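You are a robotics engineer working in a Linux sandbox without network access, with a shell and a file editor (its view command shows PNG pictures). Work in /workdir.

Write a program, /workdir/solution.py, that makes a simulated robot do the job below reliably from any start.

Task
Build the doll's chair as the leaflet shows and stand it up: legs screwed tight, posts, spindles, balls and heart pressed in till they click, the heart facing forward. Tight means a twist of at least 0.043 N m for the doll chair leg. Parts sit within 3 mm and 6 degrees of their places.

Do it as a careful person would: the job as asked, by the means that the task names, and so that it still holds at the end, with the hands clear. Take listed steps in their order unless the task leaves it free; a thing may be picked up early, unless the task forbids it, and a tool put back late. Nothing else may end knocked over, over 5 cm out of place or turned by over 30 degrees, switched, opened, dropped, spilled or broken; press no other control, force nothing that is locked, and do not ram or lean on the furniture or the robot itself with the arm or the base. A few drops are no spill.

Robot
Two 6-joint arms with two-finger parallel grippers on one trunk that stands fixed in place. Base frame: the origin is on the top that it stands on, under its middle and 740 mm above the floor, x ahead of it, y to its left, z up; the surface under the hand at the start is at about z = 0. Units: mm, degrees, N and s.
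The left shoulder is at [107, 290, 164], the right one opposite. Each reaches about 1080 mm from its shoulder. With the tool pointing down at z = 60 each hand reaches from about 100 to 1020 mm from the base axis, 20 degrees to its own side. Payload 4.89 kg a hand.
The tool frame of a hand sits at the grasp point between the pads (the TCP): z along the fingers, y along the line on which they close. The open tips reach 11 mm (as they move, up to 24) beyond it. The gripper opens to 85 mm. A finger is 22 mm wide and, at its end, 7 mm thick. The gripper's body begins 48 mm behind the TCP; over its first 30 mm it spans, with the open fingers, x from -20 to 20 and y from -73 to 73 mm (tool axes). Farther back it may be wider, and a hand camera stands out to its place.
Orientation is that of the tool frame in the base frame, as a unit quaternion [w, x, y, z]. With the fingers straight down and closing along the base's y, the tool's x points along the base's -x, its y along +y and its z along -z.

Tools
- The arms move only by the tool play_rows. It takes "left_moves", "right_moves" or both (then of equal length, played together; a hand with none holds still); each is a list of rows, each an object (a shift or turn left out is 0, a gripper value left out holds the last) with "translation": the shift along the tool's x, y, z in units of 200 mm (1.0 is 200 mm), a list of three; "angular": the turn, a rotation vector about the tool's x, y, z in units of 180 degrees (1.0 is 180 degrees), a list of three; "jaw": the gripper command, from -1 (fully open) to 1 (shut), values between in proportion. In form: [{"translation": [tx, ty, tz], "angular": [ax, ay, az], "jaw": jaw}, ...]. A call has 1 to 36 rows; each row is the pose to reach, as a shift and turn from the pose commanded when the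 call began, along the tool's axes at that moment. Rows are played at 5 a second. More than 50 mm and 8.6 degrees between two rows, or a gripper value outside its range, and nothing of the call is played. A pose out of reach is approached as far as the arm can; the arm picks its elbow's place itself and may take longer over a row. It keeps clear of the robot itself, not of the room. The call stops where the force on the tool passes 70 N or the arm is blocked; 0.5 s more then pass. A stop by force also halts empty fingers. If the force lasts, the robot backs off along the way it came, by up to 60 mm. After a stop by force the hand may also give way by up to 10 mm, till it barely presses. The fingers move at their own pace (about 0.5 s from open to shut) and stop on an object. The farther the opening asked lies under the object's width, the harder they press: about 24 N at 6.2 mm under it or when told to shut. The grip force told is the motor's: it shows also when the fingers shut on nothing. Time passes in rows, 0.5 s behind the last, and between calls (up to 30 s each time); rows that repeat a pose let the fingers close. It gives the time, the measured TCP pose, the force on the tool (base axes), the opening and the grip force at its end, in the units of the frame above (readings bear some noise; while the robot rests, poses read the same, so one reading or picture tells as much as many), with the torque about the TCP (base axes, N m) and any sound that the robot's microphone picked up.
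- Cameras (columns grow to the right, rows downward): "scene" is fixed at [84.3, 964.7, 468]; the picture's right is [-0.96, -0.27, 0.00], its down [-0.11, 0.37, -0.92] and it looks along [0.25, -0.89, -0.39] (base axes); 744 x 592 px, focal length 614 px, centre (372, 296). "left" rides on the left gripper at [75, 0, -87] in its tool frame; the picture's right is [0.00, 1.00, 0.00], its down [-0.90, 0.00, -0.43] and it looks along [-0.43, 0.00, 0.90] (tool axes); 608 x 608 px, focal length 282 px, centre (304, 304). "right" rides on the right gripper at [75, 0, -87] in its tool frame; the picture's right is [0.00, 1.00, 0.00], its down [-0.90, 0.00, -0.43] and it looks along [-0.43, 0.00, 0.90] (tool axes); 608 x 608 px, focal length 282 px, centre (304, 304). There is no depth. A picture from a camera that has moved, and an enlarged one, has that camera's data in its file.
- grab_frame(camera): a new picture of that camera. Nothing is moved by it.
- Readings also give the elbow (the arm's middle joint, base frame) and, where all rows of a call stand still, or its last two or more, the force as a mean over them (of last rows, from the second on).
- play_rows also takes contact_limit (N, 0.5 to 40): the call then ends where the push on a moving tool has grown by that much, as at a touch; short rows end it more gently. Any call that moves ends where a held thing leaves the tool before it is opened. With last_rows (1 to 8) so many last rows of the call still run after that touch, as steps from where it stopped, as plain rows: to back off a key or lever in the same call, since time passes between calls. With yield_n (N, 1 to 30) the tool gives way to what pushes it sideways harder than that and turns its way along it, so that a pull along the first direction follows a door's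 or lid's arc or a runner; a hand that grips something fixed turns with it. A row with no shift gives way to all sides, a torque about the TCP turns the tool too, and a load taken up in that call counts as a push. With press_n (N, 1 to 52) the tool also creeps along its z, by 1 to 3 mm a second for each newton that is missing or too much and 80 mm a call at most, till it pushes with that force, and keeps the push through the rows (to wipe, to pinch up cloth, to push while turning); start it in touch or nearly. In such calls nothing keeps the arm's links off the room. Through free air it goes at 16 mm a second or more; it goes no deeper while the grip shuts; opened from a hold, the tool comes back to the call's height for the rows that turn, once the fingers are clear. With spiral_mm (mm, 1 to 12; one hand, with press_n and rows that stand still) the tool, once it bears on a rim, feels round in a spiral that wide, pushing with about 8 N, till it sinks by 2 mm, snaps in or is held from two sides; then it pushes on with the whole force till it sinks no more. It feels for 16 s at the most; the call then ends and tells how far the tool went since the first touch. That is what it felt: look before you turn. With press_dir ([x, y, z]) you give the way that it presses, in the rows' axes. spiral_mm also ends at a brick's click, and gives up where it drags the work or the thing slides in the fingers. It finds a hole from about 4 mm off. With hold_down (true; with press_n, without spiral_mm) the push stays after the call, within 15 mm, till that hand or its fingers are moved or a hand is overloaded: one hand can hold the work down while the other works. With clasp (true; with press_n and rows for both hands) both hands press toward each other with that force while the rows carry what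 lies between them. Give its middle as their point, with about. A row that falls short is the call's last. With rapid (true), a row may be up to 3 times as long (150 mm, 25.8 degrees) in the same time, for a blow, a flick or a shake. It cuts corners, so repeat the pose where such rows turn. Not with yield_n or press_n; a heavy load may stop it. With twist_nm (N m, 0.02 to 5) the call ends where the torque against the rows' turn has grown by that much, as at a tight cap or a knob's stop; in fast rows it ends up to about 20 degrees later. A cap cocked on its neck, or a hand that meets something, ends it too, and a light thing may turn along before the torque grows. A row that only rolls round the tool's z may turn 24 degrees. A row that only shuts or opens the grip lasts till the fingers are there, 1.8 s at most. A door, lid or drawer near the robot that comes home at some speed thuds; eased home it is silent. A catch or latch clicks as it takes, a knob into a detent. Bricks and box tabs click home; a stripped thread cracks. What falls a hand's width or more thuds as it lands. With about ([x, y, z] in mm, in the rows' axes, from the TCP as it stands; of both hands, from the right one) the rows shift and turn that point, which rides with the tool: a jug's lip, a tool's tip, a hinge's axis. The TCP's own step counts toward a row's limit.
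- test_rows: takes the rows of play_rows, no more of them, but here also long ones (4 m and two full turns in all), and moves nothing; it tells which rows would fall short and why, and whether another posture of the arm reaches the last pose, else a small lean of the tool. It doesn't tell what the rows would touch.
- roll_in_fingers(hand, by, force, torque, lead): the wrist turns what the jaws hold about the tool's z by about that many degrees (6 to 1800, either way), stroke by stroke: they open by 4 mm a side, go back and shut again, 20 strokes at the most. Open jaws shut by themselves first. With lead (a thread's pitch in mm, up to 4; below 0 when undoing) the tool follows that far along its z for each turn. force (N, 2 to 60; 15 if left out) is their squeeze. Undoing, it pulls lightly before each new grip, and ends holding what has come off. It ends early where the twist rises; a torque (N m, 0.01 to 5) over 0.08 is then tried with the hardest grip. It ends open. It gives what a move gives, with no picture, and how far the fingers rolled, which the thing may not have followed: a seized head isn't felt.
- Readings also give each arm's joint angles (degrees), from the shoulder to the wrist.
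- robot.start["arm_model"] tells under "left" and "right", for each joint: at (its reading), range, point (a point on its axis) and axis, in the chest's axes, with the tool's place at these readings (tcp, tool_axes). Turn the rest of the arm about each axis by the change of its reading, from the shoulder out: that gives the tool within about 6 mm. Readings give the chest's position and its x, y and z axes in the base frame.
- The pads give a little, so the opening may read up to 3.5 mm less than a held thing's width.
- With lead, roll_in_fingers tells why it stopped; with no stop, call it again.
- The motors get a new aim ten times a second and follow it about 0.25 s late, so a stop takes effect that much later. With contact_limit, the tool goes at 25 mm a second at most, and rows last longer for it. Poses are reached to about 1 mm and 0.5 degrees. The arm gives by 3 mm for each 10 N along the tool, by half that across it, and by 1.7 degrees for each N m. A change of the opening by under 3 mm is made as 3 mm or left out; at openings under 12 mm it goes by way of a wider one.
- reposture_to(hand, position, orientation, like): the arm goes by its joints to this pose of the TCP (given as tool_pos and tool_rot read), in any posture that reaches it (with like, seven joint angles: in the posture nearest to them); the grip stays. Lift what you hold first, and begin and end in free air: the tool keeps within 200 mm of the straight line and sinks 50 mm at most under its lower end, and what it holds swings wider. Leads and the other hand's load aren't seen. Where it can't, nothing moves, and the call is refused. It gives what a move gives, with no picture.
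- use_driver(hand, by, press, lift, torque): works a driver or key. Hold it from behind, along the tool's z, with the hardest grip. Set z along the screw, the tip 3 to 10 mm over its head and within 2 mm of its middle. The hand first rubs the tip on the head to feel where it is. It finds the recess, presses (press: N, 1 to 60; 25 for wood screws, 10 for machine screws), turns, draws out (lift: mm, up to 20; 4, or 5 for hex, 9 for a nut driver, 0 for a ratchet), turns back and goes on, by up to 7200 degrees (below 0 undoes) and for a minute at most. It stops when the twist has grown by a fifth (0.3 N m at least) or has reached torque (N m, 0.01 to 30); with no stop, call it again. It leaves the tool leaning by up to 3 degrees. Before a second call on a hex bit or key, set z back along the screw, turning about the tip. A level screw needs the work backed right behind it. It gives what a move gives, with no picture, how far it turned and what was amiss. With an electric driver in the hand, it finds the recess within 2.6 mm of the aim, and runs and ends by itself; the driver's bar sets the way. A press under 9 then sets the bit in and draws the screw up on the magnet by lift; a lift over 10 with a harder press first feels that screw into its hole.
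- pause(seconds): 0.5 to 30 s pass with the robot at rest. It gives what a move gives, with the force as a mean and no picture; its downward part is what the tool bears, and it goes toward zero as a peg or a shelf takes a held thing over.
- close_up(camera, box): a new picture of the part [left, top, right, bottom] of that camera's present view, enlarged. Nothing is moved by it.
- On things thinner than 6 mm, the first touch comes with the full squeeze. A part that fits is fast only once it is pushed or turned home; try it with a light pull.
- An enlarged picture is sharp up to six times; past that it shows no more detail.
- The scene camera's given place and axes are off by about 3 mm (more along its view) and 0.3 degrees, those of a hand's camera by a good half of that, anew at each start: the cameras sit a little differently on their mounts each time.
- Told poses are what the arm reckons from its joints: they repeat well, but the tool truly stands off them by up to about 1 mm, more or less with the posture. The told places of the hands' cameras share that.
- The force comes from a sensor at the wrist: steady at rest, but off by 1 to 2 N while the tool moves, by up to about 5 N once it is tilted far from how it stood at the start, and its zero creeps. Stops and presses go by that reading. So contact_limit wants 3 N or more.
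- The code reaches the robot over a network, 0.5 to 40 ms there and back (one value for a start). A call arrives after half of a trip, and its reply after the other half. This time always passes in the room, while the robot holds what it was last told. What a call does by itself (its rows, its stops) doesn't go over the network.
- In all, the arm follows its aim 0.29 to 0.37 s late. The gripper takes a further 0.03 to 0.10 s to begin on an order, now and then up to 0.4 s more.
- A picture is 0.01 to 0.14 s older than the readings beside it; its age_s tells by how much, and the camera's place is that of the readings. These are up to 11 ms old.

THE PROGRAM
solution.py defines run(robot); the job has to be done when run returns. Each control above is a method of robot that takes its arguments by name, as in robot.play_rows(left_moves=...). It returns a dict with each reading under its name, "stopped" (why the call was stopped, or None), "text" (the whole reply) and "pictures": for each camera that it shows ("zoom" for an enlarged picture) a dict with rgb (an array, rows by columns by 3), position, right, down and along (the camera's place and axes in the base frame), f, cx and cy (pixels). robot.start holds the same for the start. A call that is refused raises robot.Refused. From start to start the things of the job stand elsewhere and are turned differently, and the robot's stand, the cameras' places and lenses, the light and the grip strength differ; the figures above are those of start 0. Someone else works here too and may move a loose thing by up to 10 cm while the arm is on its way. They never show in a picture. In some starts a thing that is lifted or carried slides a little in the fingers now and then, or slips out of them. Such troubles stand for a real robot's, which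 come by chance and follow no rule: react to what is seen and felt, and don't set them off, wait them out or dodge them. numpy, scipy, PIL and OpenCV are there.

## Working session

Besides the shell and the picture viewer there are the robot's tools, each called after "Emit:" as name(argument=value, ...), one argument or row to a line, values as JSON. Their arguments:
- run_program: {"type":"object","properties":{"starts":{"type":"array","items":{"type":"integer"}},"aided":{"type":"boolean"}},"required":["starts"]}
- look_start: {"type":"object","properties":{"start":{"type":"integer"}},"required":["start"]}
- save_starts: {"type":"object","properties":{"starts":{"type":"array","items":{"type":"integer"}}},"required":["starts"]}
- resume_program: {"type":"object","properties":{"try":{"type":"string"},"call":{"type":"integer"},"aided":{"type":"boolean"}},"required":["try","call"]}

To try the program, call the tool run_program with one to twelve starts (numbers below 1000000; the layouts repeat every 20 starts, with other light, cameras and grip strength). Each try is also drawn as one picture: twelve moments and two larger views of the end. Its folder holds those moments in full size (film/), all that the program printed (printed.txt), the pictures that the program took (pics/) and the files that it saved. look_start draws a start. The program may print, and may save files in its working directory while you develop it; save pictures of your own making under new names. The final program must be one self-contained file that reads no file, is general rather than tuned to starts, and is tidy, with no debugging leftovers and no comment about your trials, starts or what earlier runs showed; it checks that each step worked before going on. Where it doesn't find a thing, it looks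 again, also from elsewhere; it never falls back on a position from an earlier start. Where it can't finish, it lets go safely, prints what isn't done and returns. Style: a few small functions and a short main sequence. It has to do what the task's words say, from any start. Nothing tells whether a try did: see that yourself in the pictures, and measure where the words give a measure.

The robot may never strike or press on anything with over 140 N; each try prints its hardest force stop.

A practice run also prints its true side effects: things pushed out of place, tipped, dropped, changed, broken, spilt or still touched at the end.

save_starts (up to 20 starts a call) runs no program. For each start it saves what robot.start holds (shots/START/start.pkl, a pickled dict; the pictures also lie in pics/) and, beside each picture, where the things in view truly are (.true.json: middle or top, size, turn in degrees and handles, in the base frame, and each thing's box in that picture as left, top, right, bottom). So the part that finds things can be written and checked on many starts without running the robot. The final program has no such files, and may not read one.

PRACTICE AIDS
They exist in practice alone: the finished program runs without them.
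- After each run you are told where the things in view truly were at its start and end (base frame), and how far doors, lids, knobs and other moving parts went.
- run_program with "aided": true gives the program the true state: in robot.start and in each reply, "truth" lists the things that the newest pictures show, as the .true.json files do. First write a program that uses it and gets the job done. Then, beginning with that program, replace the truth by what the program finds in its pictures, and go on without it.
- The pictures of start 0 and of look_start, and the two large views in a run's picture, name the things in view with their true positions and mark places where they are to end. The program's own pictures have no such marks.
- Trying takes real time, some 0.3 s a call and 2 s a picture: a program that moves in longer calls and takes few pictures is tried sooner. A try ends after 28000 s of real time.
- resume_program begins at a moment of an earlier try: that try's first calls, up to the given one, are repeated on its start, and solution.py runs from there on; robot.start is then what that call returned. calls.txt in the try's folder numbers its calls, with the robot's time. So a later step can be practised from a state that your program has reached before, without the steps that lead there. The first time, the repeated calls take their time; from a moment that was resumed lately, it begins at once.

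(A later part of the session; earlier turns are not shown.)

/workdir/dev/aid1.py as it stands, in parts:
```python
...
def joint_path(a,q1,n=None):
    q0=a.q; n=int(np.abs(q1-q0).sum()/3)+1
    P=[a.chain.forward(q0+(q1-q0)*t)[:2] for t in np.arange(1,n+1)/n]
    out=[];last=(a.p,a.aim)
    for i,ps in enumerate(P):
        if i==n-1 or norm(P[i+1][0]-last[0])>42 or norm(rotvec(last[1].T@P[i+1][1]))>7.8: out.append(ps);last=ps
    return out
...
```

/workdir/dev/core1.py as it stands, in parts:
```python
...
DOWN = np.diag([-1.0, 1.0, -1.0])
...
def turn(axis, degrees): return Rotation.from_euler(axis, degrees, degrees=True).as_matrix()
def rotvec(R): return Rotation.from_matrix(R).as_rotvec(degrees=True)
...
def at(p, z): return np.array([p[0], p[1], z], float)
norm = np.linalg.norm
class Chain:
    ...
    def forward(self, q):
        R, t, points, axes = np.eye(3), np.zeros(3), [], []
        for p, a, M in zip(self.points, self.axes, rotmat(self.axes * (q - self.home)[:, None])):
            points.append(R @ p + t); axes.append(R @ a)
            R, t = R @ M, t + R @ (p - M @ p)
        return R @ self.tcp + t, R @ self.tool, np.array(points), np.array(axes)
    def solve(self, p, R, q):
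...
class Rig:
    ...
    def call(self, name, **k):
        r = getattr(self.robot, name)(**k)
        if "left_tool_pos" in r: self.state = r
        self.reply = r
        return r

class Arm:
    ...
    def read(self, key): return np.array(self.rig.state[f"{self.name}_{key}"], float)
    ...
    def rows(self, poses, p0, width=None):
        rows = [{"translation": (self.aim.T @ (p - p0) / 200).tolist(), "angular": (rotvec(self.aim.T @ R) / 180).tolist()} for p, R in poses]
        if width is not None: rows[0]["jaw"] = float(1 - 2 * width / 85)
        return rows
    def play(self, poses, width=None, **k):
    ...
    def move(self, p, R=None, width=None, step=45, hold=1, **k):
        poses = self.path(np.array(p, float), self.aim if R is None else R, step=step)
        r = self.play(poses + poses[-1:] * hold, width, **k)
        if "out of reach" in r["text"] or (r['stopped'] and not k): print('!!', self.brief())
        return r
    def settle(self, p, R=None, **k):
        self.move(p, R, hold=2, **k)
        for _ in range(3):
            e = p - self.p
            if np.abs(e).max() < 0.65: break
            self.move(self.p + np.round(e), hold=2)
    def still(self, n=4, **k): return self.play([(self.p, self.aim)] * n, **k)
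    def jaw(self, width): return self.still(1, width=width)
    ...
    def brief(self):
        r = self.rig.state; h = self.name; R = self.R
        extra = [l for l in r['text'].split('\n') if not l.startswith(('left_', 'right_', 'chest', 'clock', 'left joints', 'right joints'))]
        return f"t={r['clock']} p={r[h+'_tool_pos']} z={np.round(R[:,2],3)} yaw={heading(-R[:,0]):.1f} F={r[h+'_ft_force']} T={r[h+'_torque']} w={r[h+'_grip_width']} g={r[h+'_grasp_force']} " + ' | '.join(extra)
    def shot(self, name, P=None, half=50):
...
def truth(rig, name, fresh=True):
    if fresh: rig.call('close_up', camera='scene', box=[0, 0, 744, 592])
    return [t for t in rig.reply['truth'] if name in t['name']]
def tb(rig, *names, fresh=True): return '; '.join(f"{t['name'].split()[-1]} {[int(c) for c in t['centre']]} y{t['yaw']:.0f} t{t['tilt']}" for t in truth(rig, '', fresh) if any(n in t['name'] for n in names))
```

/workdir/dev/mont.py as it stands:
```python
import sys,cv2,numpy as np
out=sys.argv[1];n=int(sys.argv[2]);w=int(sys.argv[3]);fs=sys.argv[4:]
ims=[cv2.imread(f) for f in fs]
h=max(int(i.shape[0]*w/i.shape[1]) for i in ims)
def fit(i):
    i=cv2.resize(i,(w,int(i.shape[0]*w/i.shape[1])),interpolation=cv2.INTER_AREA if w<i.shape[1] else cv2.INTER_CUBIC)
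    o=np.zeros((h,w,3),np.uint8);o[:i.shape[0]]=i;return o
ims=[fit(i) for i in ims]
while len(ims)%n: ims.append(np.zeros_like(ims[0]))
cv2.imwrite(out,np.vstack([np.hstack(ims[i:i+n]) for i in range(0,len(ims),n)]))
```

View /workdir/dev/m.jpg

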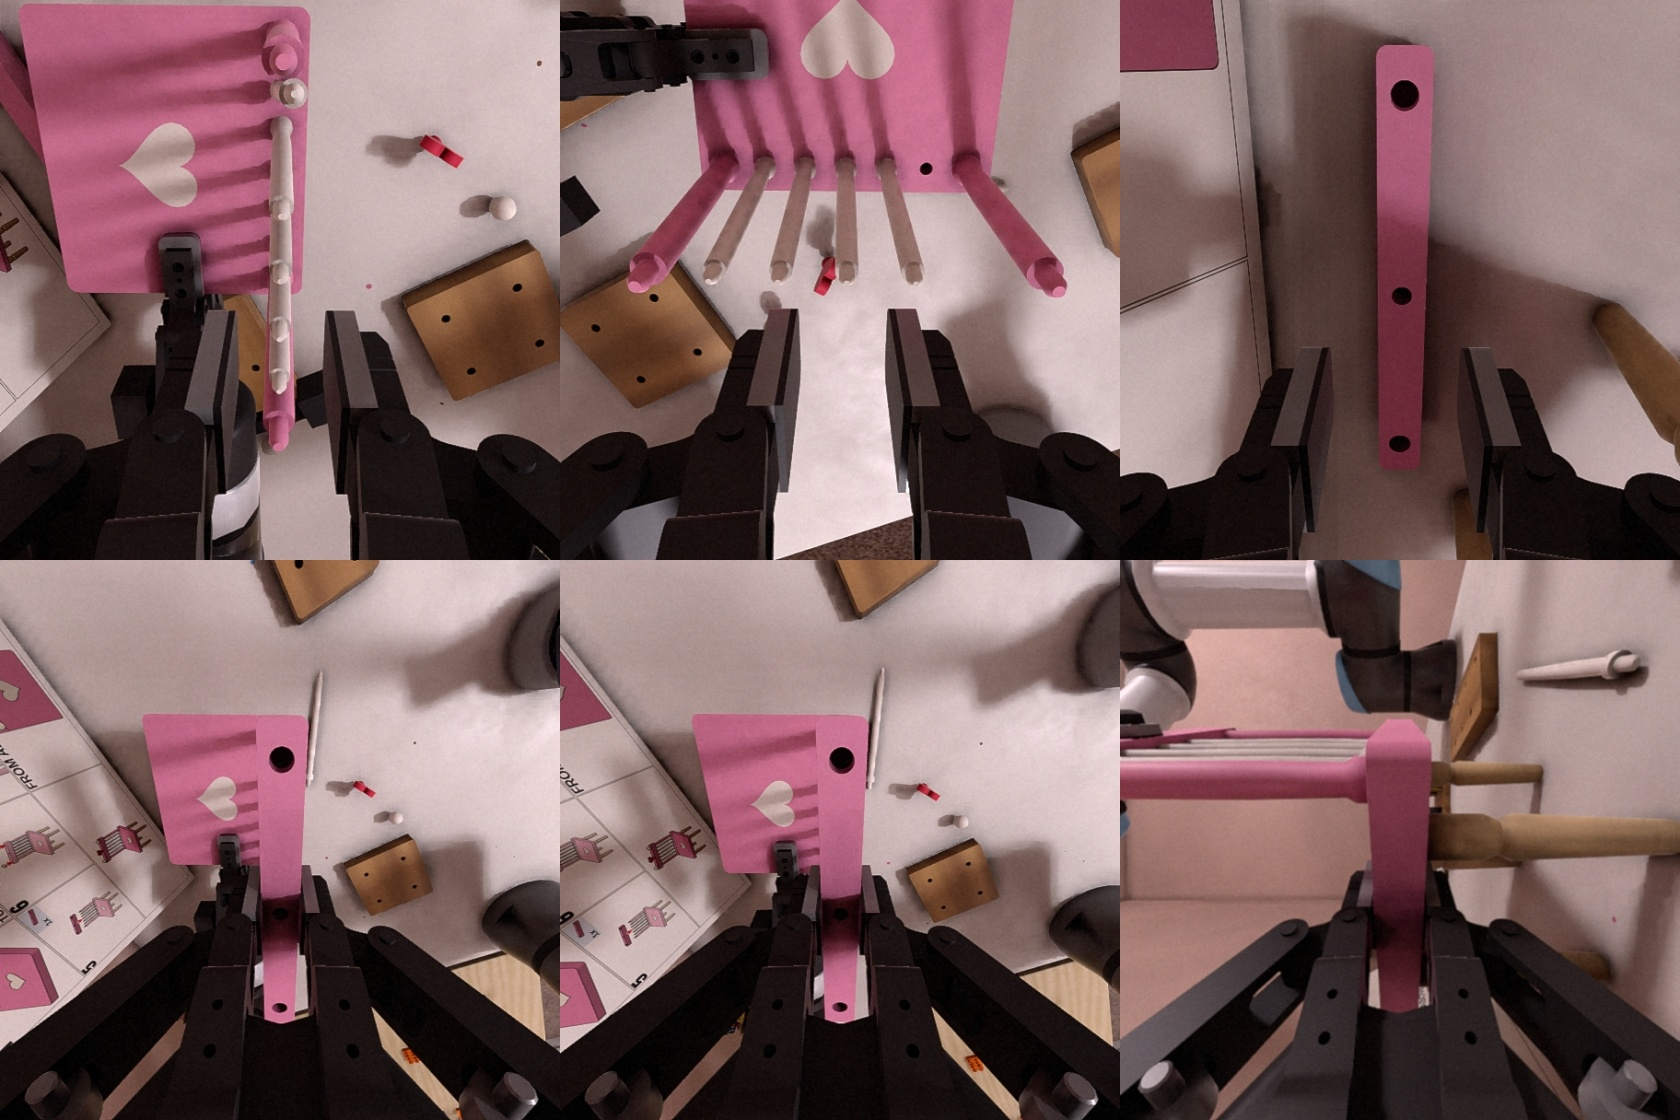

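```bash
cd /workdir; head -3 runs/013_start9/printed.txt | cut -c1-330; cat >> dev/aid1.py <<'E'
def small_stage(rig):
    a=rig.right; L=rig.left
    a.still(3,press_n=1); a.jaw(30); a.move(at(a.p,400)); a.move([400,-330,400],DOWN)
    for tilt in (0,10,20):
      out=[]
      for yaw in range(-165,180,30):
        p=np.array([194,-297,128.]); R=turn('y',tilt)@turn('z',yaw)@DOWN
        r=rig.call('test_rows',right_moves=a.rows([(at(p,300),turn('z',yaw/2)@DOWN),(at(p,300),R),(p,R)],a.p)); out.append((yaw,r['text'][:130]))
      print(tilt,out if tilt==0 else [(y,t[:30]) for y,t in out])
    L.jaw(45); L.move(L.p-L.aim[:,2]*70,step=15); L.move(L.p+[0,0,200])
    q=L.chain.solve(np.array([450,300,400.]),DOWN,[0,0,100,100,90,0]); L.play(joint_path(L,q)); L.move([450,300,400],DOWN)
    a=L
    rail=truth(rig,'rail')[0]; M=turn('z',rail['yaw']); c=at(rail['centre'],266)
    balls=truth(rig,'ball',False); heart=truth(rig,'heart',False)[0]
    for t,off,gz in ((balls[0],63,31),(balls[1],-63,31),(heart,0,40)):
        P=np.array(t['centre']); R=turn('z',-160 if off else t['yaw']+180)@DOWN
        a.move(at(a.p,380)); a.move(at(P,380),R,width=32); a.move(at(P,80)); a.shot(f's{off}',P,50); a.settle(at(P,gz),step=10); a.jaw(0); print(a.brief())
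        a.move(at(P,60),step=10); a.move(at(P,380)); hole=c+M[:,0]*off
        a.move(at(hole,380),M@DOWN); a.settle(hole+[0,0,gz+4]); a.shot(f't{off}',hole,70); print(tb(rig,t['name'],'rail'))
        a.move(hole+[0,0,gz-7],step=1,contact_limit=3,hold=0); print('touch',np.round(a.p-hole,1),a.read('ft_force'))
        for f in (4,8,12,16,20):
            r=a.still(4,press_n=f); print(f,a.brief(),tb(rig,'rail'))
            if 'snap' in r['text']: break
        a.still(3,press_n=1); a.jaw(32); print(tb(rig,t['name'],'rail','seat'))
    a.move(at(a.p,380))
E
cat dev/core1.py dev/aid1.py > solution.py; cat >> solution.py <<'E'
def run(robot):
    rig=Rig(robot); small_stage(rig)
E
```

```text
!! t=560.7 p=[194.6, -297.1, 134.5] z=[ 0.007 -0.004 -1.   ] yaw=149.8 F=[0.5, -0.2, -0.1] T=[0.0, 0.06, -0.02] w=27.5 g=0.0 right hand out of reach, approached as far as the arm can: row 2 (row 2: the arm would meet the robot's body; short by 6.0 mm and 0.0 degrees)
!! t=561.6 p=[194.7, -297.0, 134.5] z=[ 0.007 -0.004 -1.   ] yaw=149.8 F=[0.7, 0.4, -0.2] T=[-0.09, 0.09, -0.02] w=27.5 g=0.1 right hand out of reach, approached as far as the arm can: row 1 (row 1: the arm would meet the robot's body; short by 6.0 mm and 0.0 degrees)
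!! t=562.5 p=[194.7, -297.0, 134.5] z=[ 0.007 -0.004 -1.   ] yaw=149.8 F=[0.3, 0.5, 0.1] T=[-0.1, 0.03, -0.02] w=27.5 g=0.0 right hand out of reach, approached as far as the arm can: row 1 (row 1: the arm would meet the robot's body; short by 6.0 mm and 0.0 degrees)
```

Emit:
resume_program(
  try="runs/013_start9",
  call=369,
  aided=true,
)

```text
start 9: the program ran to its end; ended at 745 s after 124 calls; force stops 0; side effects: none; picture: runs/014_start9/film.png
truly, at the start (base frame, mm): doll chair seat middle [388.0, -20.0, 9.0], turned 85.0 degrees; chair top rail middle [498.0, -116.0, 14.0], turned -89.0 degrees; doll chair leg middle [230.0, 253.0, 65.0], turned -87.0 degrees; doll chair leg middle [233.0, 193.0, 65.0], turned -87.0 degrees; doll chair leg middle [290.0, 256.0, 65.0], turned -87.0 degrees; doll chair leg middle [293.0, 196.0, 65.0], turned -87.0 degrees; chair back post middle [238.0, -182.0, 81.0], turned 93.0 degrees; chair back post middle [242.0, -272.0, 81.0], turned 93.0 degrees; chair spindle middle [240.0, -227.0, 79.0], turned 93.0 degrees; chair spindle middle [187.0, -162.0, 79.0], turned 93.0 degrees; chair spindle middle [189.0, -207.0, 79.0], turned 93.0 degrees; chair spindle middle [191.0, -252.0, 79.0], turned 93.0 degrees; chair spindle middle [194.0, -297.0, 79.0], turned 93.0 degrees; chair ball finial middle [224.0, 125.0, 13.0], turned 161.0 degrees; chair ball finial middle [484.0, 260.0, 13.0], turned 137.0 degrees; wooden heart middle [254.0, 59.0, 19.0], turned -56.0 degrees
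truly, at the end (base frame, mm): doll chair seat middle [397.0, -25.0, 109.0], turned 63.0 degrees; chair top rail middle [349.0, 0.0, 252.0], turned -117.0 degrees; doll chair leg middle [346.0, -61.0, 55.0], turned 115.0 degrees; doll chair leg middle [415.0, -96.0, 55.0], turned 108.0 degrees; doll chair leg middle [395.0, 37.0, 55.0], turned 100.0 degrees; doll chair leg middle [465.0, 2.0, 55.0], turned 96.0 degrees; chair back post middle [376.0, 56.0, 179.0], turned 93.0 degrees; chair back post middle [320.0, -57.0, 179.0], turned 93.0 degrees; chair spindle middle [367.0, 37.0, 177.0], turned 93.0 degrees; chair spindle middle [357.0, 18.0, 177.0], turned 93.0 degrees; chair spindle middle [348.0, -1.0, 177.0], turned 93.0 degrees; chair spindle middle [339.0, -19.0, 177.0], turned 93.0 degrees; chair spindle middle [284.0, -31.0, 5.0], turned -31.0 degrees; chair ball finial middle [320.0, -56.0, 272.0], turned -158.0 degrees; chair ball finial middle [377.0, 56.0, 271.0], turned 179.0 degrees; wooden heart middle [349.0, 0.0, 277.0], turned 63.0 degrees
47, 0, 252] y-116 t0
16 t=670.0 p=[319.2, -57.3, 289.1] z=[-0.001 -0.003 -1.   ] yaw=-117.2 F=[-1.5, 0.0, 15.3] T=[0.07, -0.01, 0.01] w=17.6 g=30.6  rail [347, 0, 252] y-116 t0
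20 t=671.5 p=[319.2, -57.1, 289.0] z=[-0.001 -0.003 -1.   ] yaw=-117.2 F=[-2.1, -0.7, 19.0] T=[0.08, -0.01, 0.02] w=17.6 g=30.3  rail [347, 0, 252] y-116 t0
seat [396, -25, 109] y63 t0; rail [348, 0, 252] y-116 t0; finial [320, -56, 272] y-157 t0; finial [484, 260, 13] y137 t0
t=683.6 p=[483.6, 260.2, 31.4] z=[-0.002 -0.    -1.   ] yaw=-160.0 F=[-0.2, -0.4, 0.5] T=[0.04, -0.04, 0.0] w=17.6 g=31.1 
rail [348, 0, 252] y-116 t0; finial [320, -56, 272] y-157 t0; finial [376, 57, 283] y179 t0
touch [ 0.1  0.2 24.8] [-0.4 -0.2  2. ]
4 t=695.9 p=[376.8, 56.3, 290.6] z=[-0.001 -0.003 -1.   ] yaw=-117.2 F=[-0.5, -0.1, 3.5] T=[0.04, -0.07, 0.0] w=17.6 g=30.9  rail [348, 0, 252] y-117 t0
8 t=697.5 p=[376.9, 56.3, 290.4] z=[ 0.    -0.004 -1.   ] yaw=-117.2 F=[-1.1, 0.3, 7.7] T=[0.07, -0.09, 0.0] w=17.6 g=30.5  rail [348, 0, 252] y-117 t0
12 t=699.0 p=[377.1, 56.3, 290.3] z=[ 0.    -0.004 -1.   ] yaw=-117.2 F=[-1.3, 0.6, 10.5] T=[0.07, -0.04, -0.01] w=17.6 g=30.7  rail [348, 0, 252] y-117 t0
16 t=700.5 p=[377.4, 56.2, 288.7] z=[ 0.    -0.004 -1.   ] yaw=-117.2 F=[-0.9, 1.1, 12.7] T=[0.0, 0.06, 0.0] w=17.6 g=30.3 heard: snap rail [348, 0, 252] y-117 t1
seat [397, -25, 109] y63 t0; rail [348, 0, 252] y-117 t0; finial [320, -56, 272] y-158 t0; finial [377, 56, 271] y179 t0
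t=717.0 p=[254.2, 59.2, 40.1] z=[-0.001 -0.002 -1.   ] yaw=123.9 F=[-0.2, -0.6, 0.7] T=[0.07, -0.07, 0.0] w=8.1 g=30.9 
rail [348, 0, 252] y-117 t0; heart [348, 1, 289] y63 t0
touch [ 0.  -0.1 33.7] [ 0.  -0.5  0.2]
4 t=735.2 p=[348.0, -0.1, 299.4] z=[ 0.  0. -1.] yaw=-116.9 F=[-0.6, 0.2, 4.6] T=[0.0, -0.07, 0.0] w=8.1 g=31.0  rail [348, 0, 252] y-117 t0
8 t=736.8 p=[348.1, -0.3, 299.3] z=[ 0.  0. -1.] yaw=-116.9 F=[-0.7, -0.1, 9.5] T=[0.09, -0.01, 0.0] w=8.1 g=30.4  rail [348, 0, 252] y-117 t0
12 t=738.3 p=[348.2, -0.4, 299.2] z=[ 0.  0. -1.] yaw=-116.9 F=[-0.8, 0.4, 11.7] T=[0.05, 0.0, 0.0] w=8.1 g=31.1  rail [348, 0, 252] y-117 t0
16 t=739.8 p=[348.4, -0.2, 299.0] z=[ 0.001 -0.002 -1.   ] yaw=-116.9 F=[-1.4, -0.1, 16.6] T=[0.1, -0.01, 0.0] w=8.1 g=30.6  rail [348, 0, 252] y-117 t0
20 t=741.4 p=[347.8, 0.2, 298.3] z=[ 0.001 -0.002 -1.   ] yaw=-116.9 F=[-2.1, -0.8, 18.8] T=[0.14, 0.02, -0.01] w=8.1 g=31.1 heard: snap rail [348, 0, 252] y-117 t0
seat [397, -25, 109] y63 t0; rail [349, 0, 252] y-117 t0; heart [349, 0, 277] y63 t0
```

```bash
cd /workdir; cd $(ls -d runs/* | tail -1); head -8 printed.txt | cut -c1-1500; python3 ../../dev/mont.py ../../dev/m.jpg 3 450 s63.png s-63.png s0.png t63.png t-63.png t0.png
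```

```text
0 [(-165, "right hand would fall short: row 3 (row 3: the arm would meet the robot's body; short by 7.0 mm and 0.0 degrees; no clear posture "), (-135, "right hand would fall short: row 3 (row 3: the arm would meet the robot's body; short by 44.0 mm and 0.0 degrees; no clear posture"), (-105, "right hand would fall short: row 3 (row 3: the arm would meet the robot's body; short by 55.0 mm and 0.0 degrees; no clear posture"), (-75, "right hand would fall short: row 3 (row 3: the arm would meet the robot's body; short by 55.0 mm and 0.0 degrees; no clear posture"), (-45, "right hand would fall short: row 3 (row 3: the arm would meet the robot's body; short by 16.0 mm and 0.0 degrees; no clear posture"), (-15, "right hand would fall short: row 3 (row 3: the arm would meet the robot's body; short by 28.0 mm and 0.0 degrees; no clear posture"), (15, "right hand would fall short: row 3 (row 3: the arm would meet the robot's body; short by 24.0 mm and 0.0 degrees; no clear posture"), (45, "right hand would fall short: row 3 (row 3: the arm would meet the robot's body; short by 44.0 mm and 0.0 degrees; no clear posture"), (75, "right hand would fall short: row 3 (row 3: the arm would meet the robot's body; short by 55.0 mm and 0.0 degrees; no clear posture"), (105, "right hand would fall short: row 3 (row 3: the arm would meet the robot's body; short by 55.0 mm and 0.0 degrees; no clear posture"), (135, "right hand would fall short: row 3 (row 3: the arm would meet the robot's body; 
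10 [(-165, 'every row is in reach'), (-135, 'every row is in reach'), (-105, 'right hand would fall short: r'), (-75, 'right hand would fall short: r'), (-45, 'every row is in reach'), (-15, 'every row is in reach'), (15, 'every row is in reach'), (45, 'every row is in reach'), (75, 'right hand would fall short: r'), (105, 'right hand would fall short: r'), (135, 'every row is in reach'), (165, 'every row is in reach')]
20 [(-165, 'every row is in reach'), (-135, 'every row is in reach'), (-105, 'every row is in reach'), (-75, 'every row is in reach'), (-45, 'every row is in reach'), (-15, 'every row is in reach'), (15, 'every row is in reach'), (45, 'every row is in reach'), (75, 'every row is in reach'), (105, 'every row is in reach'), (135, 'every row is in reach'), (165, 'every row is in reach')]
t=653.1 p=[223.9, 124.9, 30.5] z=[-0.002  0.002 -1.   ] yaw=-160.0 F=[-0.2, -0.1, 0.7] T=[-0.01, -0.06, 0.0] w=17.6 g=30.9 
rail [348, 0, 252] y-117 t0; finial [319, -56, 284] y-157 t0; finial [484, 260, 13] y137 t0
touch [-0.4 -0.6 23.7] [-0.2 -0.7  0.8]
4 t=665.4 p=[319.0, -56.8, 289.4] z=[-0.004 -0.    -1.   ] yaw=-117.2 F=[-0.4, -0.7, 5.7] T=[0.1, -0.01, 0.0] w=17.6 g=30.9  rail [347, 0, 252] y-117 t0
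8 t=666.9 p=[319.0, -57.0, 289.3] z=[-0.002 -0.001 -1.   ] yaw=-117.2 F=[-0.5, -0.2, 8.2] T=[0.07, 0.0, 0.0] w=17.6 g=30.8  rail [347, 0, 252] y-117 t0
```

View /workdir/dev/m.jpg

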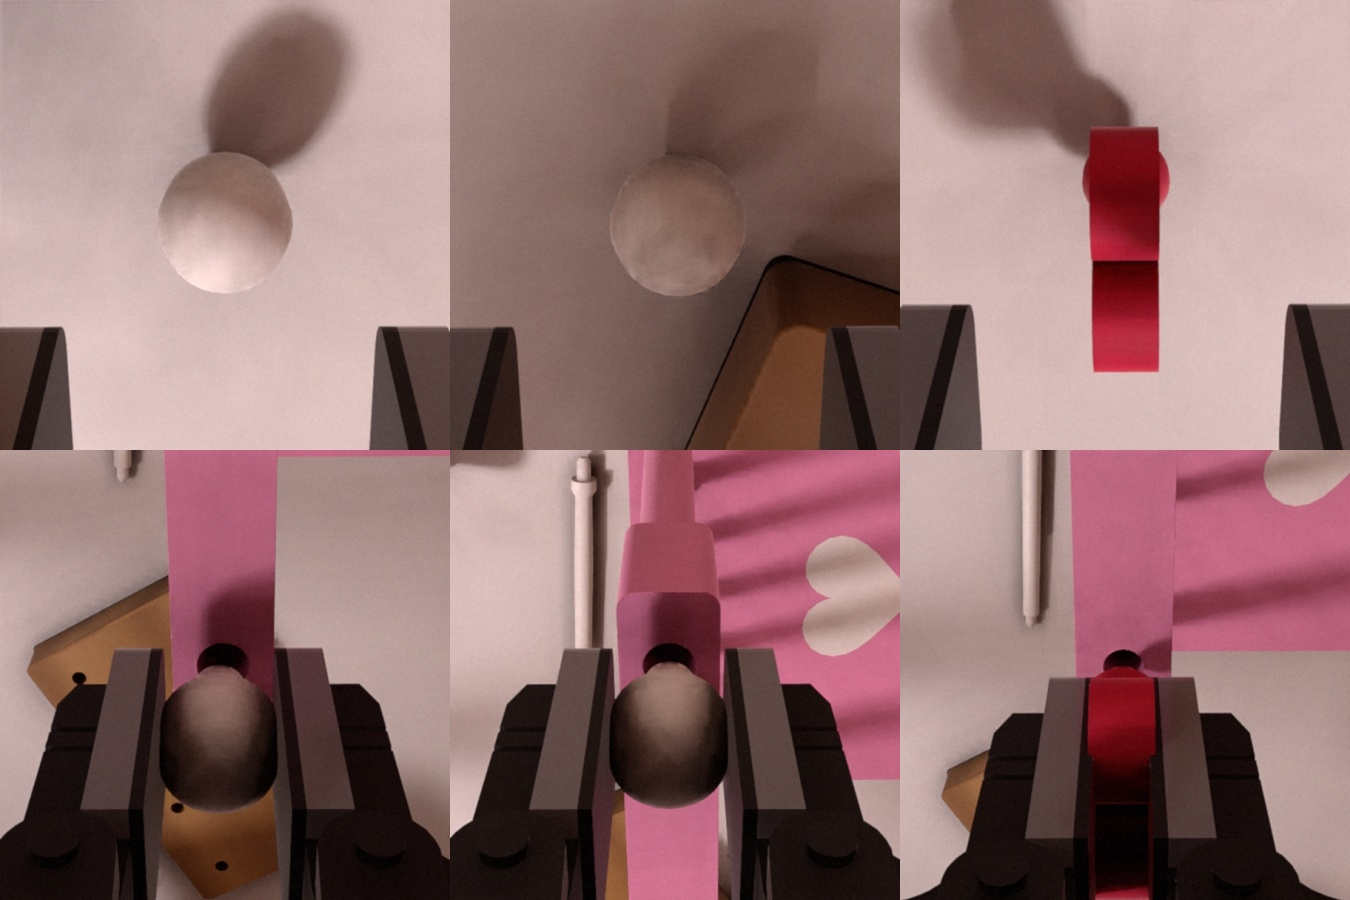

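```bash
cd /workdir; mkdir -p src
cat dev/core1.py > solution.py; cat >> solution.py <<'E'
def joint_path(a,q1):
    q0=a.q; n=int(np.abs(q1-q0).sum()/1.5)+1
    P=[a.chain.forward(q0+(q1-q0)*t)[:2] for t in np.arange(1,n+1)/n]
    out=[];last=(a.p,a.aim)
    for i,ps in enumerate(P):
        if i==n-1 or norm(P[i+1][0]-last[0])>44 or norm(rotvec(last[1].T@P[i+1][1]))>7.9: out.append(ps);last=ps
    return out
def fly(a,p,R):
    p=np.array(p,float)
    q=a.chain.solve(p,DOWN,[0,0,100,100,90,0]); q=a.chain.solve(p,R,q); q[5]=(q[5]+180)%360-180
    if abs(q[5])>172: return False
    r=a.play(joint_path(a,q)+[(p,R)]*3)
    if r['stopped'] or 'reach' in r['text']: print('!!',a.brief())
    return True
def box(a,name,b):
    pic=a.rig.call('close_up',camera=a.name,box=b)['pictures']['zoom']
    cv2.imwrite(name + '.png', pic['rgb'][:, :, ::-1])
    pickle.dump({**{k: v for k, v in pic.items() if k != 'rgb'},'hand':a.name, 'p': a.p, 'R': a.R,'q':a.q, 'truth': a.rig.reply.get('truth')}, open(name + '.pkl', 'wb'))
def run(robot):
    rig=Rig(robot); park={'left':[330,620,430],'right':[330,-560,430]}
    for a in (rig.left,rig.right):
        a.move(at(a.p,430)); fly(a,park[a.name],DOWN)
    i=0
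    for a,ps in ((rig.left,((375,520),(455,330),(365,170))),(rig.right,((455,-260),(365,-120),(455,20)))):
        for p in ps:
            fly(a,at(p,430),DOWN)
            box(a,f's{i}a',[0,0,338,338]); box(a,f's{i}b',[270,0,608,338]); i+=1
        c=truth(rig,'seat',False)[0]['centre']
        for k,(yaw,z) in enumerate(((-130,200),(-45,300),(0,200),(45,200),(130,300),(130,200))):
            R=turn('z',yaw)@DOWN
            if fly(a,at(c,z)-R[:,0]*(50 if k!=2 else 80),R): a.shot(f'c{a.name[0]}{k}',at(c,18),int(282*85/(z+69)))
        a.move(at(a.p,430)); fly(a,park[a.name],DOWN)
E
```

```text
(no output)
```

Emit:
run_program(
  starts=[0,3,4,5,12,13,15,19],
  aided=true,
)

```text
start 0: the program ran to its end; ended at 73 s after 48 calls; force stops 0; side effects: none; picture: runs/015_start0/film.png
truly, at the start (base frame, mm): doll chair seat middle [283.0, 86.0, 9.0], turned 98.0 degrees; chair top rail middle [395.0, 41.0, 14.0], turned -82.0 degrees; doll chair leg middle [211.0, 329.0, 65.0], turned -96.0 degrees; doll chair leg middle [205.0, 269.0, 65.0], turned -96.0 degrees; doll chair leg middle [271.0, 323.0, 65.0], turned -96.0 degrees; doll chair leg middle [264.0, 263.0, 65.0], turned -96.0 degrees; chair back post middle [327.0, -76.0, 81.0], turned 92.0 degrees; chair back post middle [330.0, -166.0, 81.0], turned 92.0 degrees; chair spindle middle [329.0, -121.0, 79.0], turned 92.0 degrees; chair spindle middle [276.0, -55.0, 79.0], turned 92.0 degrees; chair spindle middle [278.0, -100.0, 79.0], turned 92.0 degrees; chair spindle middle [280.0, -145.0, 79.0], turned 92.0 degrees; chair spindle middle [281.0, -190.0, 79.0], turned 92.0 degrees; chair ball finial middle [358.0, 330.0, 13.0], turned 128.0 degrees; wooden heart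 middle [327.0, 470.0, 19.0], turned -178.0 degrees; craft stick bundle middle [615.0, 398.0, 57.0], turned 90.0 degrees
truly, at the end (base frame, mm): doll chair seat middle [283.0, 86.0, 9.0], turned 98.0 degrees; chair top rail middle [395.0, 41.0, 14.0], turned -82.0 degrees; doll chair leg middle [223.0, 527.0, 9.0], turned -45.0 degrees; doll chair leg middle [205.0, 269.0, 65.0], turned -96.0 degrees; doll chair leg middle [271.0, 323.0, 65.0], turned -96.0 degrees; doll chair leg middle [264.0, 263.0, 65.0], turned -96.0 degrees; chair back post middle [327.0, -76.0, 81.0], turned 92.0 degrees; chair back post middle [330.0, -166.0, 81.0], turned 92.0 degrees; chair spindle middle [329.0, -121.0, 79.0], turned 92.0 degrees; chair spindle middle [278.0, -100.0, 79.0], turned 92.0 degrees; chair spindle middle [280.0, -145.0, 79.0], turned 92.0 degrees; chair spindle middle [281.0, -190.0, 79.0], turned 92.0 degrees; chair ball finial middle [358.0, 330.0, 13.0], turned 128.0 degrees; wooden heart middle [327.0, 470.0, 19.0], turned -178.0 degrees; doll wagon body middle [305.0, -651.0, 28.0], turned 90.0 degrees; wagon leaflet middle [586.0, -647.0, 133.0], turned -90.0 degrees

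start 3: the program ran to its end; ended at 71 s after 48 calls; force stops 0; side effects: none; picture: runs/015_start3/film.png
truly, at the start (base frame, mm): doll chair seat middle [398.0, 85.0, 9.0], turned 105.0 degrees; chair top rail middle [442.0, -100.0, 14.0], turned -114.0 degrees; doll chair leg middle [295.0, 306.0, 65.0], turned -114.0 degrees; doll chair leg middle [271.0, 251.0, 65.0], turned -114.0 degrees; doll chair leg middle [350.0, 281.0, 65.0], turned -114.0 degrees; doll chair leg middle [325.0, 227.0, 65.0], turned -114.0 degrees; chair back post middle [214.0, -125.0, 81.0], turned 112.0 degrees; chair back post middle [247.0, -208.0, 81.0], turned 112.0 degrees; chair spindle middle [230.0, -167.0, 79.0], turned 112.0 degrees; chair spindle middle [159.0, -122.0, 79.0], turned 112.0 degrees; chair spindle middle [175.0, -164.0, 79.0], turned 112.0 degrees; chair spindle middle [192.0, -206.0, 79.0], turned 112.0 degrees; chair spindle middle [209.0, -248.0, 79.0], turned 112.0 degrees; chair ball finial middle [277.0, 397.0, 13.0], turned -155.0 degrees; chair ball finial middle [194.0, 142.0, 13.0], turned 76.0 degrees; wooden heart middle [186.0, 285.0, 19.0], turned 99.0 degrees
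truly, at the end (base frame, mm): doll chair seat middle [398.0, 85.0, 9.0], turned 105.0 degrees; chair top rail middle [442.0, -100.0, 14.0], turned -114.0 degrees; doll chair leg middle [295.0, 306.0, 65.0], turned -114.0 degrees; doll chair leg middle [271.0, 251.0, 65.0], turned -114.0 degrees; doll chair leg middle [350.0, 281.0, 65.0], turned -114.0 degrees; doll chair leg middle [325.0, 227.0, 65.0], turned -114.0 degrees; chair back post middle [214.0, -125.0, 81.0], turned 112.0 degrees; chair back post middle [247.0, -208.0, 81.0], turned 112.0 degrees; chair spindle middle [230.0, -167.0, 79.0], turned 112.0 degrees; chair spindle middle [159.0, -122.0, 79.0], turned 112.0 degrees; chair spindle middle [175.0, -164.0, 79.0], turned 112.0 degrees; chair spindle middle [192.0, -206.0, 79.0], turned 112.0 degrees; chair spindle middle [209.0, -248.0, 79.0], turned 112.0 degrees; chair ball finial middle [194.0, 142.0, 13.0], turned 76.0 degrees; wagon wheel middle [333.0, -426.0, 34.0], turned -90.0 degrees; wagon wheel middle [277.0, -426.0, 34.0], turned -90.0 degrees

start 4: the program ran to its end; ended at 69 s after 48 calls; force stops 0; side effects: none; picture: runs/015_start4/film.png
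truly, at the start (base frame, mm): doll chair seat middle [323.0, 18.0, 9.0], turned 93.0 degrees; chair top rail middle [426.0, 24.0, 14.0], turned -87.0 degrees; doll chair leg middle [152.0, 304.0, 65.0], turned -118.0 degrees; doll chair leg middle [133.0, 243.0, 66.0], turned -118.0 degrees; doll chair leg middle [205.0, 276.0, 65.0], turned -118.0 degrees; doll chair leg middle [177.0, 223.0, 65.0], turned -118.0 degrees; chair back post middle [173.0, -66.0, 81.0], turned 78.0 degrees; chair back post middle [154.0, -154.0, 81.0], turned 78.0 degrees; chair spindle middle [163.0, -110.0, 79.0], turned 78.0 degrees; chair spindle middle [128.0, -34.0, 79.0], turned 78.0 degrees; chair spindle middle [119.0, -78.0, 79.0], turned 78.0 degrees; chair spindle middle [110.0, -122.0, 79.0], turned 78.0 degrees; chair spindle middle [101.0, -166.0, 79.0], turned 78.0 degrees; chair ball finial middle [207.0, 378.0, 13.0], turned -29.0 degrees; chair ball finial middle [426.0, -79.0, 13.0], turned -14.0 degrees; wooden heart middle [281.0, 412.0, 19.0], turned 24.0 degrees
truly, at the end (base frame, mm): doll chair seat middle [323.0, 18.0, 9.0], turned 93.0 degrees; chair top rail middle [426.0, 24.0, 14.0], turned -87.0 degrees; doll chair leg middle [195.0, 345.0, 21.0], turned 9.0 degrees; doll chair leg middle [137.0, 239.0, 65.0], turned -118.0 degrees; doll chair leg middle [205.0, 276.0, 65.0], turned -118.0 degrees; doll chair leg middle [177.0, 223.0, 65.0], turned -118.0 degrees; chair back post middle [173.0, -66.0, 81.0], turned 78.0 degrees; chair back post middle [154.0, -154.0, 81.0], turned 78.0 degrees; chair spindle middle [163.0, -110.0, 79.0], turned 78.0 degrees; chair spindle middle [128.0, -34.0, 79.0], turned 78.0 degrees; chair spindle middle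 [119.0, -78.0, 79.0], turned 78.0 degrees; chair spindle middle [110.0, -122.0, 79.0], turned 78.0 degrees; chair spindle middle [101.0, -166.0, 79.0], turned 78.0 degrees; chair ball finial middle [206.0, 378.0, 13.0], turned -31.0 degrees; chair ball finial middle [426.0, -79.0, 13.0], turned -14.0 degrees; wooden heart middle [281.0, 412.0, 19.0], turned 24.0 degrees

start 5: the program ran to its end; ended at 73 s after 48 calls; force stops 0; side effects: none; picture: runs/015_start5/film.png
truly, at the start (base frame, mm): doll chair seat middle [400.0, 141.0, 9.0], turned 102.0 degrees; chair top rail middle [193.0, 119.0, 14.0], turned 174.0 degrees; doll chair leg middle [283.0, 387.0, 65.0], turned -56.0 degrees; doll chair leg middle [317.0, 338.0, 65.0], turned -56.0 degrees; doll chair leg middle [333.0, 421.0, 65.0], turned -56.0 degrees; doll chair leg middle [366.0, 371.0, 65.0], turned -56.0 degrees; chair back post middle [265.0, -35.0, 81.0], turned 95.0 degrees; chair back post middle [273.0, -124.0, 81.0], turned 95.0 degrees; chair spindle middle [269.0, -80.0, 79.0], turned 95.0 degrees; chair spindle middle [214.0, -16.0, 79.0], turned 95.0 degrees; chair spindle middle [217.0, -61.0, 79.0], turned 95.0 degrees; chair spindle middle [221.0, -106.0, 79.0], turned 95.0 degrees; chair spindle middle [224.0, -151.0, 79.0], turned 95.0 degrees; chair ball finial middle [250.0, 216.0, 13.0], turned -68.0 degrees; chair ball finial middle [473.0, -32.0, 13.0], turned -61.0 degrees; wooden heart middle [454.0, 13.0, 19.0], turned 11.0 degrees
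truly, at the end (base frame, mm): doll chair seat middle [400.0, 141.0, 9.0], turned 102.0 degrees; chair top rail middle [193.0, 119.0, 14.0], turned 174.0 degrees; doll chair leg middle [283.0, 387.0, 65.0], turned -56.0 degrees; doll chair leg middle [317.0, 338.0, 65.0], turned -56.0 degrees; doll chair leg middle [333.0, 421.0, 65.0], turned -56.0 degrees; doll chair leg middle [366.0, 371.0, 65.0], turned -56.0 degrees; chair back post middle [265.0, -35.0, 81.0], turned 95.0 degrees; chair back post middle [273.0, -124.0, 81.0], turned 95.0 degrees; chair spindle middle [269.0, -80.0, 79.0], turned 95.0 degrees; chair spindle middle [214.0, -16.0, 79.0], turned 95.0 degrees; chair spindle middle [217.0, -61.0, 79.0], turned 95.0 degrees; chair spindle middle [221.0, -106.0, 79.0], turned 95.0 degrees; chair spindle middle [224.0, -151.0, 79.0], turned 95.0 degrees; chair ball finial middle [250.0, 216.0, 13.0], turned -68.0 degrees; chair ball finial middle [473.0, -32.0, 13.0], turned -61.0 degrees; wooden heart middle [454.0, 13.0, 19.0], turned 11.0 degrees

start 12: the program ran to its end; ended at 73 s after 48 calls; force stops 0; side effects: none; picture: runs/015_start12/film.png
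truly, at the start (base frame, mm): doll chair seat middle [380.0, 186.0, 9.0], turned 89.0 degrees; chair top rail middle [486.0, 145.0, 14.0], turned 86.0 degrees; doll chair leg middle [300.0, 422.0, 65.0], turned -91.0 degrees; doll chair leg middle [299.0, 362.0, 65.0], turned -91.0 degrees; doll chair leg middle [360.0, 421.0, 65.0], turned -91.0 degrees; doll chair leg middle [359.0, 361.0, 65.0], turned -91.0 degrees; chair back post middle [358.0, -4.0, 81.0], turned 123.0 degrees; chair back post middle [407.0, -80.0, 81.0], turned 123.0 degrees; chair spindle middle [382.0, -42.0, 79.0], turned 123.0 degrees; chair spindle middle [304.0, -13.0, 79.0], turned 123.0 degrees; chair spindle middle [328.0, -50.0, 79.0], turned 123.0 degrees; chair spindle middle [353.0, -88.0, 79.0], turned 123.0 degrees; chair spindle middle [377.0, -126.0, 79.0], turned 123.0 degrees; chair ball finial middle [219.0, 261.0, 13.0], turned 128.0 degrees; chair ball finial middle [376.0, 303.0, 13.0], turned 147.0 degrees; wooden heart middle [267.0, 207.0, 19.0], turned 23.0 degrees
truly, at the end (base frame, mm): doll chair seat middle [380.0, 186.0, 9.0], turned 89.0 degrees; chair top rail middle [486.0, 145.0, 14.0], turned 86.0 degrees; doll chair leg middle [300.0, 422.0, 65.0], turned -91.0 degrees; doll chair leg middle [299.0, 362.0, 65.0], turned -91.0 degrees; doll chair leg middle [360.0, 421.0, 65.0], turned -91.0 degrees; doll chair leg middle [359.0, 361.0, 65.0], turned -91.0 degrees; chair back post middle [358.0, -4.0, 81.0], turned 123.0 degrees; chair back post middle [407.0, -80.0, 81.0], turned 123.0 degrees; chair spindle middle [382.0, -42.0, 79.0], turned 123.0 degrees; chair spindle middle [304.0, -13.0, 79.0], turned 123.0 degrees; chair spindle middle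 [328.0, -50.0, 79.0], turned 123.0 degrees; chair spindle middle [353.0, -88.0, 79.0], turned 123.0 degrees; chair spindle middle [377.0, -126.0, 79.0], turned 123.0 degrees; chair ball finial middle [219.0, 261.0, 13.0], turned 128.0 degrees; chair ball finial middle [376.0, 303.0, 13.0], turned 147.0 degrees; wooden heart middle [267.0, 207.0, 19.0], turned 23.0 degrees

start 13: the program crashed; ended at 69 s after 46 calls; force stops 0; side effects: none; picture: runs/015_start13/film.png
truly, at the start (base frame, mm): doll chair seat middle [398.0, 289.0, 9.0], turned 88.0 degrees; chair top rail middle [198.0, 209.0, 14.0], turned -154.0 degrees; doll chair leg middle [192.0, 489.0, 65.0], turned -68.0 degrees; doll chair leg middle [215.0, 434.0, 65.0], turned -68.0 degrees; doll chair leg middle [248.0, 512.0, 65.0], turned -68.0 degrees; doll chair leg middle [271.0, 457.0, 65.0], turned -68.0 degrees; chair back post middle [373.0, 52.0, 81.0], turned 94.0 degrees; chair back post middle [379.0, -38.0, 81.0], turned 94.0 degrees; chair spindle middle [376.0, 7.0, 79.0], turned 94.0 degrees; chair spindle middle [322.0, 71.0, 79.0], turned 94.0 degrees; chair spindle middle [325.0, 26.0, 79.0], turned 94.0 degrees; chair spindle middle [328.0, -19.0, 79.0], turned 94.0 degrees; chair spindle middle [331.0, -64.0, 79.0], turned 94.0 degrees; chair ball finial middle [277.0, 594.0, 13.0], turned 175.0 degrees; chair ball finial middle [359.0, 617.0, 13.0], turned -144.0 degrees; wooden heart middle [496.0, 612.0, 19.0], turned 131.0 degrees
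truly, at the end (base frame, mm): doll chair seat middle [398.0, 289.0, 9.0], turned 88.0 degrees; chair top rail middle [198.0, 209.0, 14.0], turned -154.0 degrees; doll chair leg middle [192.0, 489.0, 65.0], turned -68.0 degrees; doll chair leg middle [215.0, 434.0, 65.0], turned -68.0 degrees; doll chair leg middle [248.0, 512.0, 65.0], turned -68.0 degrees; doll chair leg middle [271.0, 457.0, 65.0], turned -68.0 degrees; chair back post middle [373.0, 52.0, 81.0], turned 94.0 degrees; chair back post middle [379.0, -38.0, 81.0], turned 94.0 degrees; chair spindle middle [376.0, 7.0, 79.0], turned 94.0 degrees; chair spindle middle [322.0, 71.0, 79.0], turned 94.0 degrees; chair spindle middle [325.0, 26.0, 79.0], turned 94.0 degrees; chair spindle middle [328.0, -19.0, 79.0], turned 94.0 degrees; chair spindle middle [331.0, -64.0, 79.0], turned 94.0 degrees; chair ball finial middle [277.0, 594.0, 13.0], turned 175.0 degrees; chair ball finial middle [359.0, 617.0, 13.0], turned -144.0 degrees; wooden heart middle [496.0, 612.0, 19.0], turned 131.0 degrees
Traceback (most recent call last):
  File "solution.py", line 155, in run
    a.move(at(a.p,430)); fly(a,park[a.name],DOWN)
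    ~~~~~~^^^^^^^^^^^^^
  File "solution.py", line 90, in move
    poses = self.path(np.array(p, float), self.aim if R is None else R, step=step)
  File "solution.py", line 85, in path
    if q is None: raise RuntimeError("unreachable")
                  ^^^^^^^^^^^^^^^^^^^^^^^^^^^^^^^^^
RuntimeError: unreachable

start 15: the program ran to its end; ended at 77 s after 50 calls; force stops 0; side effects: none; picture: runs/015_start15/film.png
truly, at the start (base frame, mm): doll chair seat middle [374.0, 24.0, 9.0], turned 77.0 degrees; chair top rail middle [171.0, 82.0, 14.0], turned -15.0 degrees; doll chair leg middle [316.0, 338.0, 65.0], turned -81.0 degrees; doll chair leg middle [325.0, 278.0, 65.0], turned -81.0 degrees; doll chair leg middle [375.0, 347.0, 65.0], turned -81.0 degrees; doll chair leg middle [384.0, 287.0, 65.0], turned -81.0 degrees; chair back post middle [424.0, -128.0, 81.0], turned 114.0 degrees; chair back post middle [462.0, -210.0, 81.0], turned 114.0 degrees; chair spindle middle [443.0, -169.0, 79.0], turned 114.0 degrees; chair spindle middle [370.0, -128.0, 79.0], turned 114.0 degrees; chair spindle middle [388.0, -169.0, 79.0], turned 114.0 degrees; chair spindle middle [407.0, -210.0, 79.0], turned 114.0 degrees; chair spindle middle [425.0, -251.0, 79.0], turned 114.0 degrees; chair ball finial middle [228.0, 250.0, 13.0], turned 107.0 degrees; chair ball finial middle [242.0, 156.0, 13.0], turned 123.0 degrees; wooden heart middle [504.0, 56.0, 19.0], turned -144.0 degrees
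truly, at the end (base frame, mm): doll chair seat middle [374.0, 24.0, 9.0], turned 77.0 degrees; chair top rail middle [171.0, 82.0, 14.0], turned -15.0 degrees; doll chair leg middle [316.0, 338.0, 65.0], turned -81.0 degrees; doll chair leg middle [325.0, 278.0, 65.0], turned -81.0 degrees; doll chair leg middle [375.0, 347.0, 65.0], turned -81.0 degrees; doll chair leg middle [384.0, 287.0, 65.0], turned -81.0 degrees; chair back post middle [424.0, -128.0, 81.0], turned 114.0 degrees; chair back post middle [462.0, -210.0, 81.0], turned 114.0 degrees; chair spindle middle [443.0, -169.0, 79.0], turned 114.0 degrees; chair spindle middle [370.0, -128.0, 79.0], turned 114.0 degrees; chair spindle middle [388.0, -169.0, 79.0], turned 114.0 degrees; chair spindle middle [407.0, -210.0, 79.0], turned 114.0 degrees; chair spindle middle [425.0, -251.0, 79.0], turned 114.0 degrees; chair ball finial middle [228.0, 250.0, 13.0], turned 107.0 degrees; chair ball finial middle [242.0, 156.0, 13.0], turned 123.0 degrees; wooden heart middle [504.0, 56.0, 19.0], turned -144.0 degrees

start 19: the program ran to its end; ended at 64 s after 44 calls; force stops 0; side effects: none; picture: runs/015_start19/film.png
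truly, at the start (base frame, mm): doll chair seat middle [276.0, -5.0, 9.0], turned 85.0 degrees; chair top rail middle [388.0, 16.0, 14.0], turned -85.0 degrees; doll chair leg middle [151.0, 275.0, 65.0], turned -74.0 degrees; doll chair leg middle [167.0, 217.0, 65.0], turned -74.0 degrees; doll chair leg middle [208.0, 291.0, 65.0], turned -74.0 degrees; doll chair leg middle [225.0, 233.0, 65.0], turned -74.0 degrees; chair back post middle [199.0, -151.0, 81.0], turned 110.0 degrees; chair back post middle [230.0, -235.0, 81.0], turned 110.0 degrees; chair spindle middle [214.0, -193.0, 79.0], turned 110.0 degrees; chair spindle middle [144.0, -147.0, 79.0], turned 110.0 degrees; chair spindle middle [159.0, -189.0, 79.0], turned 110.0 degrees; chair spindle middle [175.0, -232.0, 79.0], turned 110.0 degrees; chair spindle middle [191.0, -274.0, 79.0], turned 110.0 degrees; chair ball finial middle [305.0, 229.0, 13.0], turned -56.0 degrees; chair ball finial middle [172.0, 144.0, 13.0], turned 138.0 degrees; wooden heart middle [303.0, 137.0, 19.0], turned -130.0 degrees
truly, at the end (base frame, mm): doll chair seat middle [276.0, -5.0, 9.0], turned 85.0 degrees; chair top rail middle [388.0, 16.0, 14.0], turned -85.0 degrees; chair back post middle [230.0, -236.0, 81.0], turned 111.0 degrees; chair spindle middle [214.0, -193.0, 79.0], turned 111.0 degrees; chair spindle middle [213.0, -283.0, 77.0], turned 122.0 degrees; chair ball finial middle [305.0, 229.0, 13.0], turned -56.0 degrees; wooden heart middle [303.0, 137.0, 19.0], turned -130.0 degrees; wagon wheel middle [233.0, -476.0, 34.0], turned -90.0 degrees; hub cap middle [390.0, -588.0, 7.0], turned 90.0 degrees; wagon axle middle [324.0, -452.0, 21.0], turned -180.0 degrees; wagon axle middle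 [368.0, -452.0, 21.0], turned -180.0 degrees; wagon wheel middle [177.0, -476.0, 34.0], turned -90.0 degrees; hub cap middle [390.0, -643.0, 7.0], turned 90.0 degrees; axle rest middle [345.0, -447.0, 12.0], turned -90.0 degrees; wagon wheel middle [233.0, -396.0, 34.0], turned -90.0 degrees; wagon leaflet middle [536.0, -747.0, 133.0], turned -90.0 degrees
```

```bash
cd /workdir; ls -d runs/*; df -h . | tail -1; ls -l --time-style=full-iso runs/0{15,16,17,18,19,20,21,22}*/s0a.png | cut -c30-
```

```text
runs/002_start1
runs/003_start9
runs/004_start9
runs/005_start9
runs/006_start9
runs/007_start9
runs/008_start9
runs/009_start9
runs/010_start9
runs/011_start9
runs/012_start9
runs/013_start9
runs/014_start9
runs/015_start0
runs/015_start12
runs/015_start13
runs/015_start15
runs/015_start19
runs/015_start3
runs/015_start4
runs/015_start5
/dev/vda        252G  1.8G   80G   3% /
76 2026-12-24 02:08:57.269269880 +0000 runs/015_start0/s0a.png
61 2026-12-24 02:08:35.633270852 +0000 runs/015_start12/s0a.png
73 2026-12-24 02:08:39.829270663 +0000 runs/015_start13/s0a.png
59 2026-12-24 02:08:54.865269988 +0000 runs/015_start15/s0a.png
01 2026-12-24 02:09:01.189269704 +0000 runs/015_start19/s0a.png
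41 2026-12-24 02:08:34.973270882 +0000 runs/015_start3/s0a.png
38 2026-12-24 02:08:37.333119466 +0000 runs/015_start4/s0a.png
49 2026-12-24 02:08:56.073269934 +0000 runs/015_start5/s0a.pngls: cannot access 'runs/016*/s0a.png': No such file or directory
ls: cannot access 'runs/017*/s0a.png': No such file or directory
ls: cannot access 'runs/018*/s0a.png': No such file or directory
ls: cannot access 'runs/019*/s0a.png': No such file or directory
ls: cannot access 'runs/020*/s0a.png': No such file or directory
ls: cannot access 'runs/021*/s0a.png': No such file or directory
ls: cannot access 'runs/022*/s0a.png': No such file or directory
```

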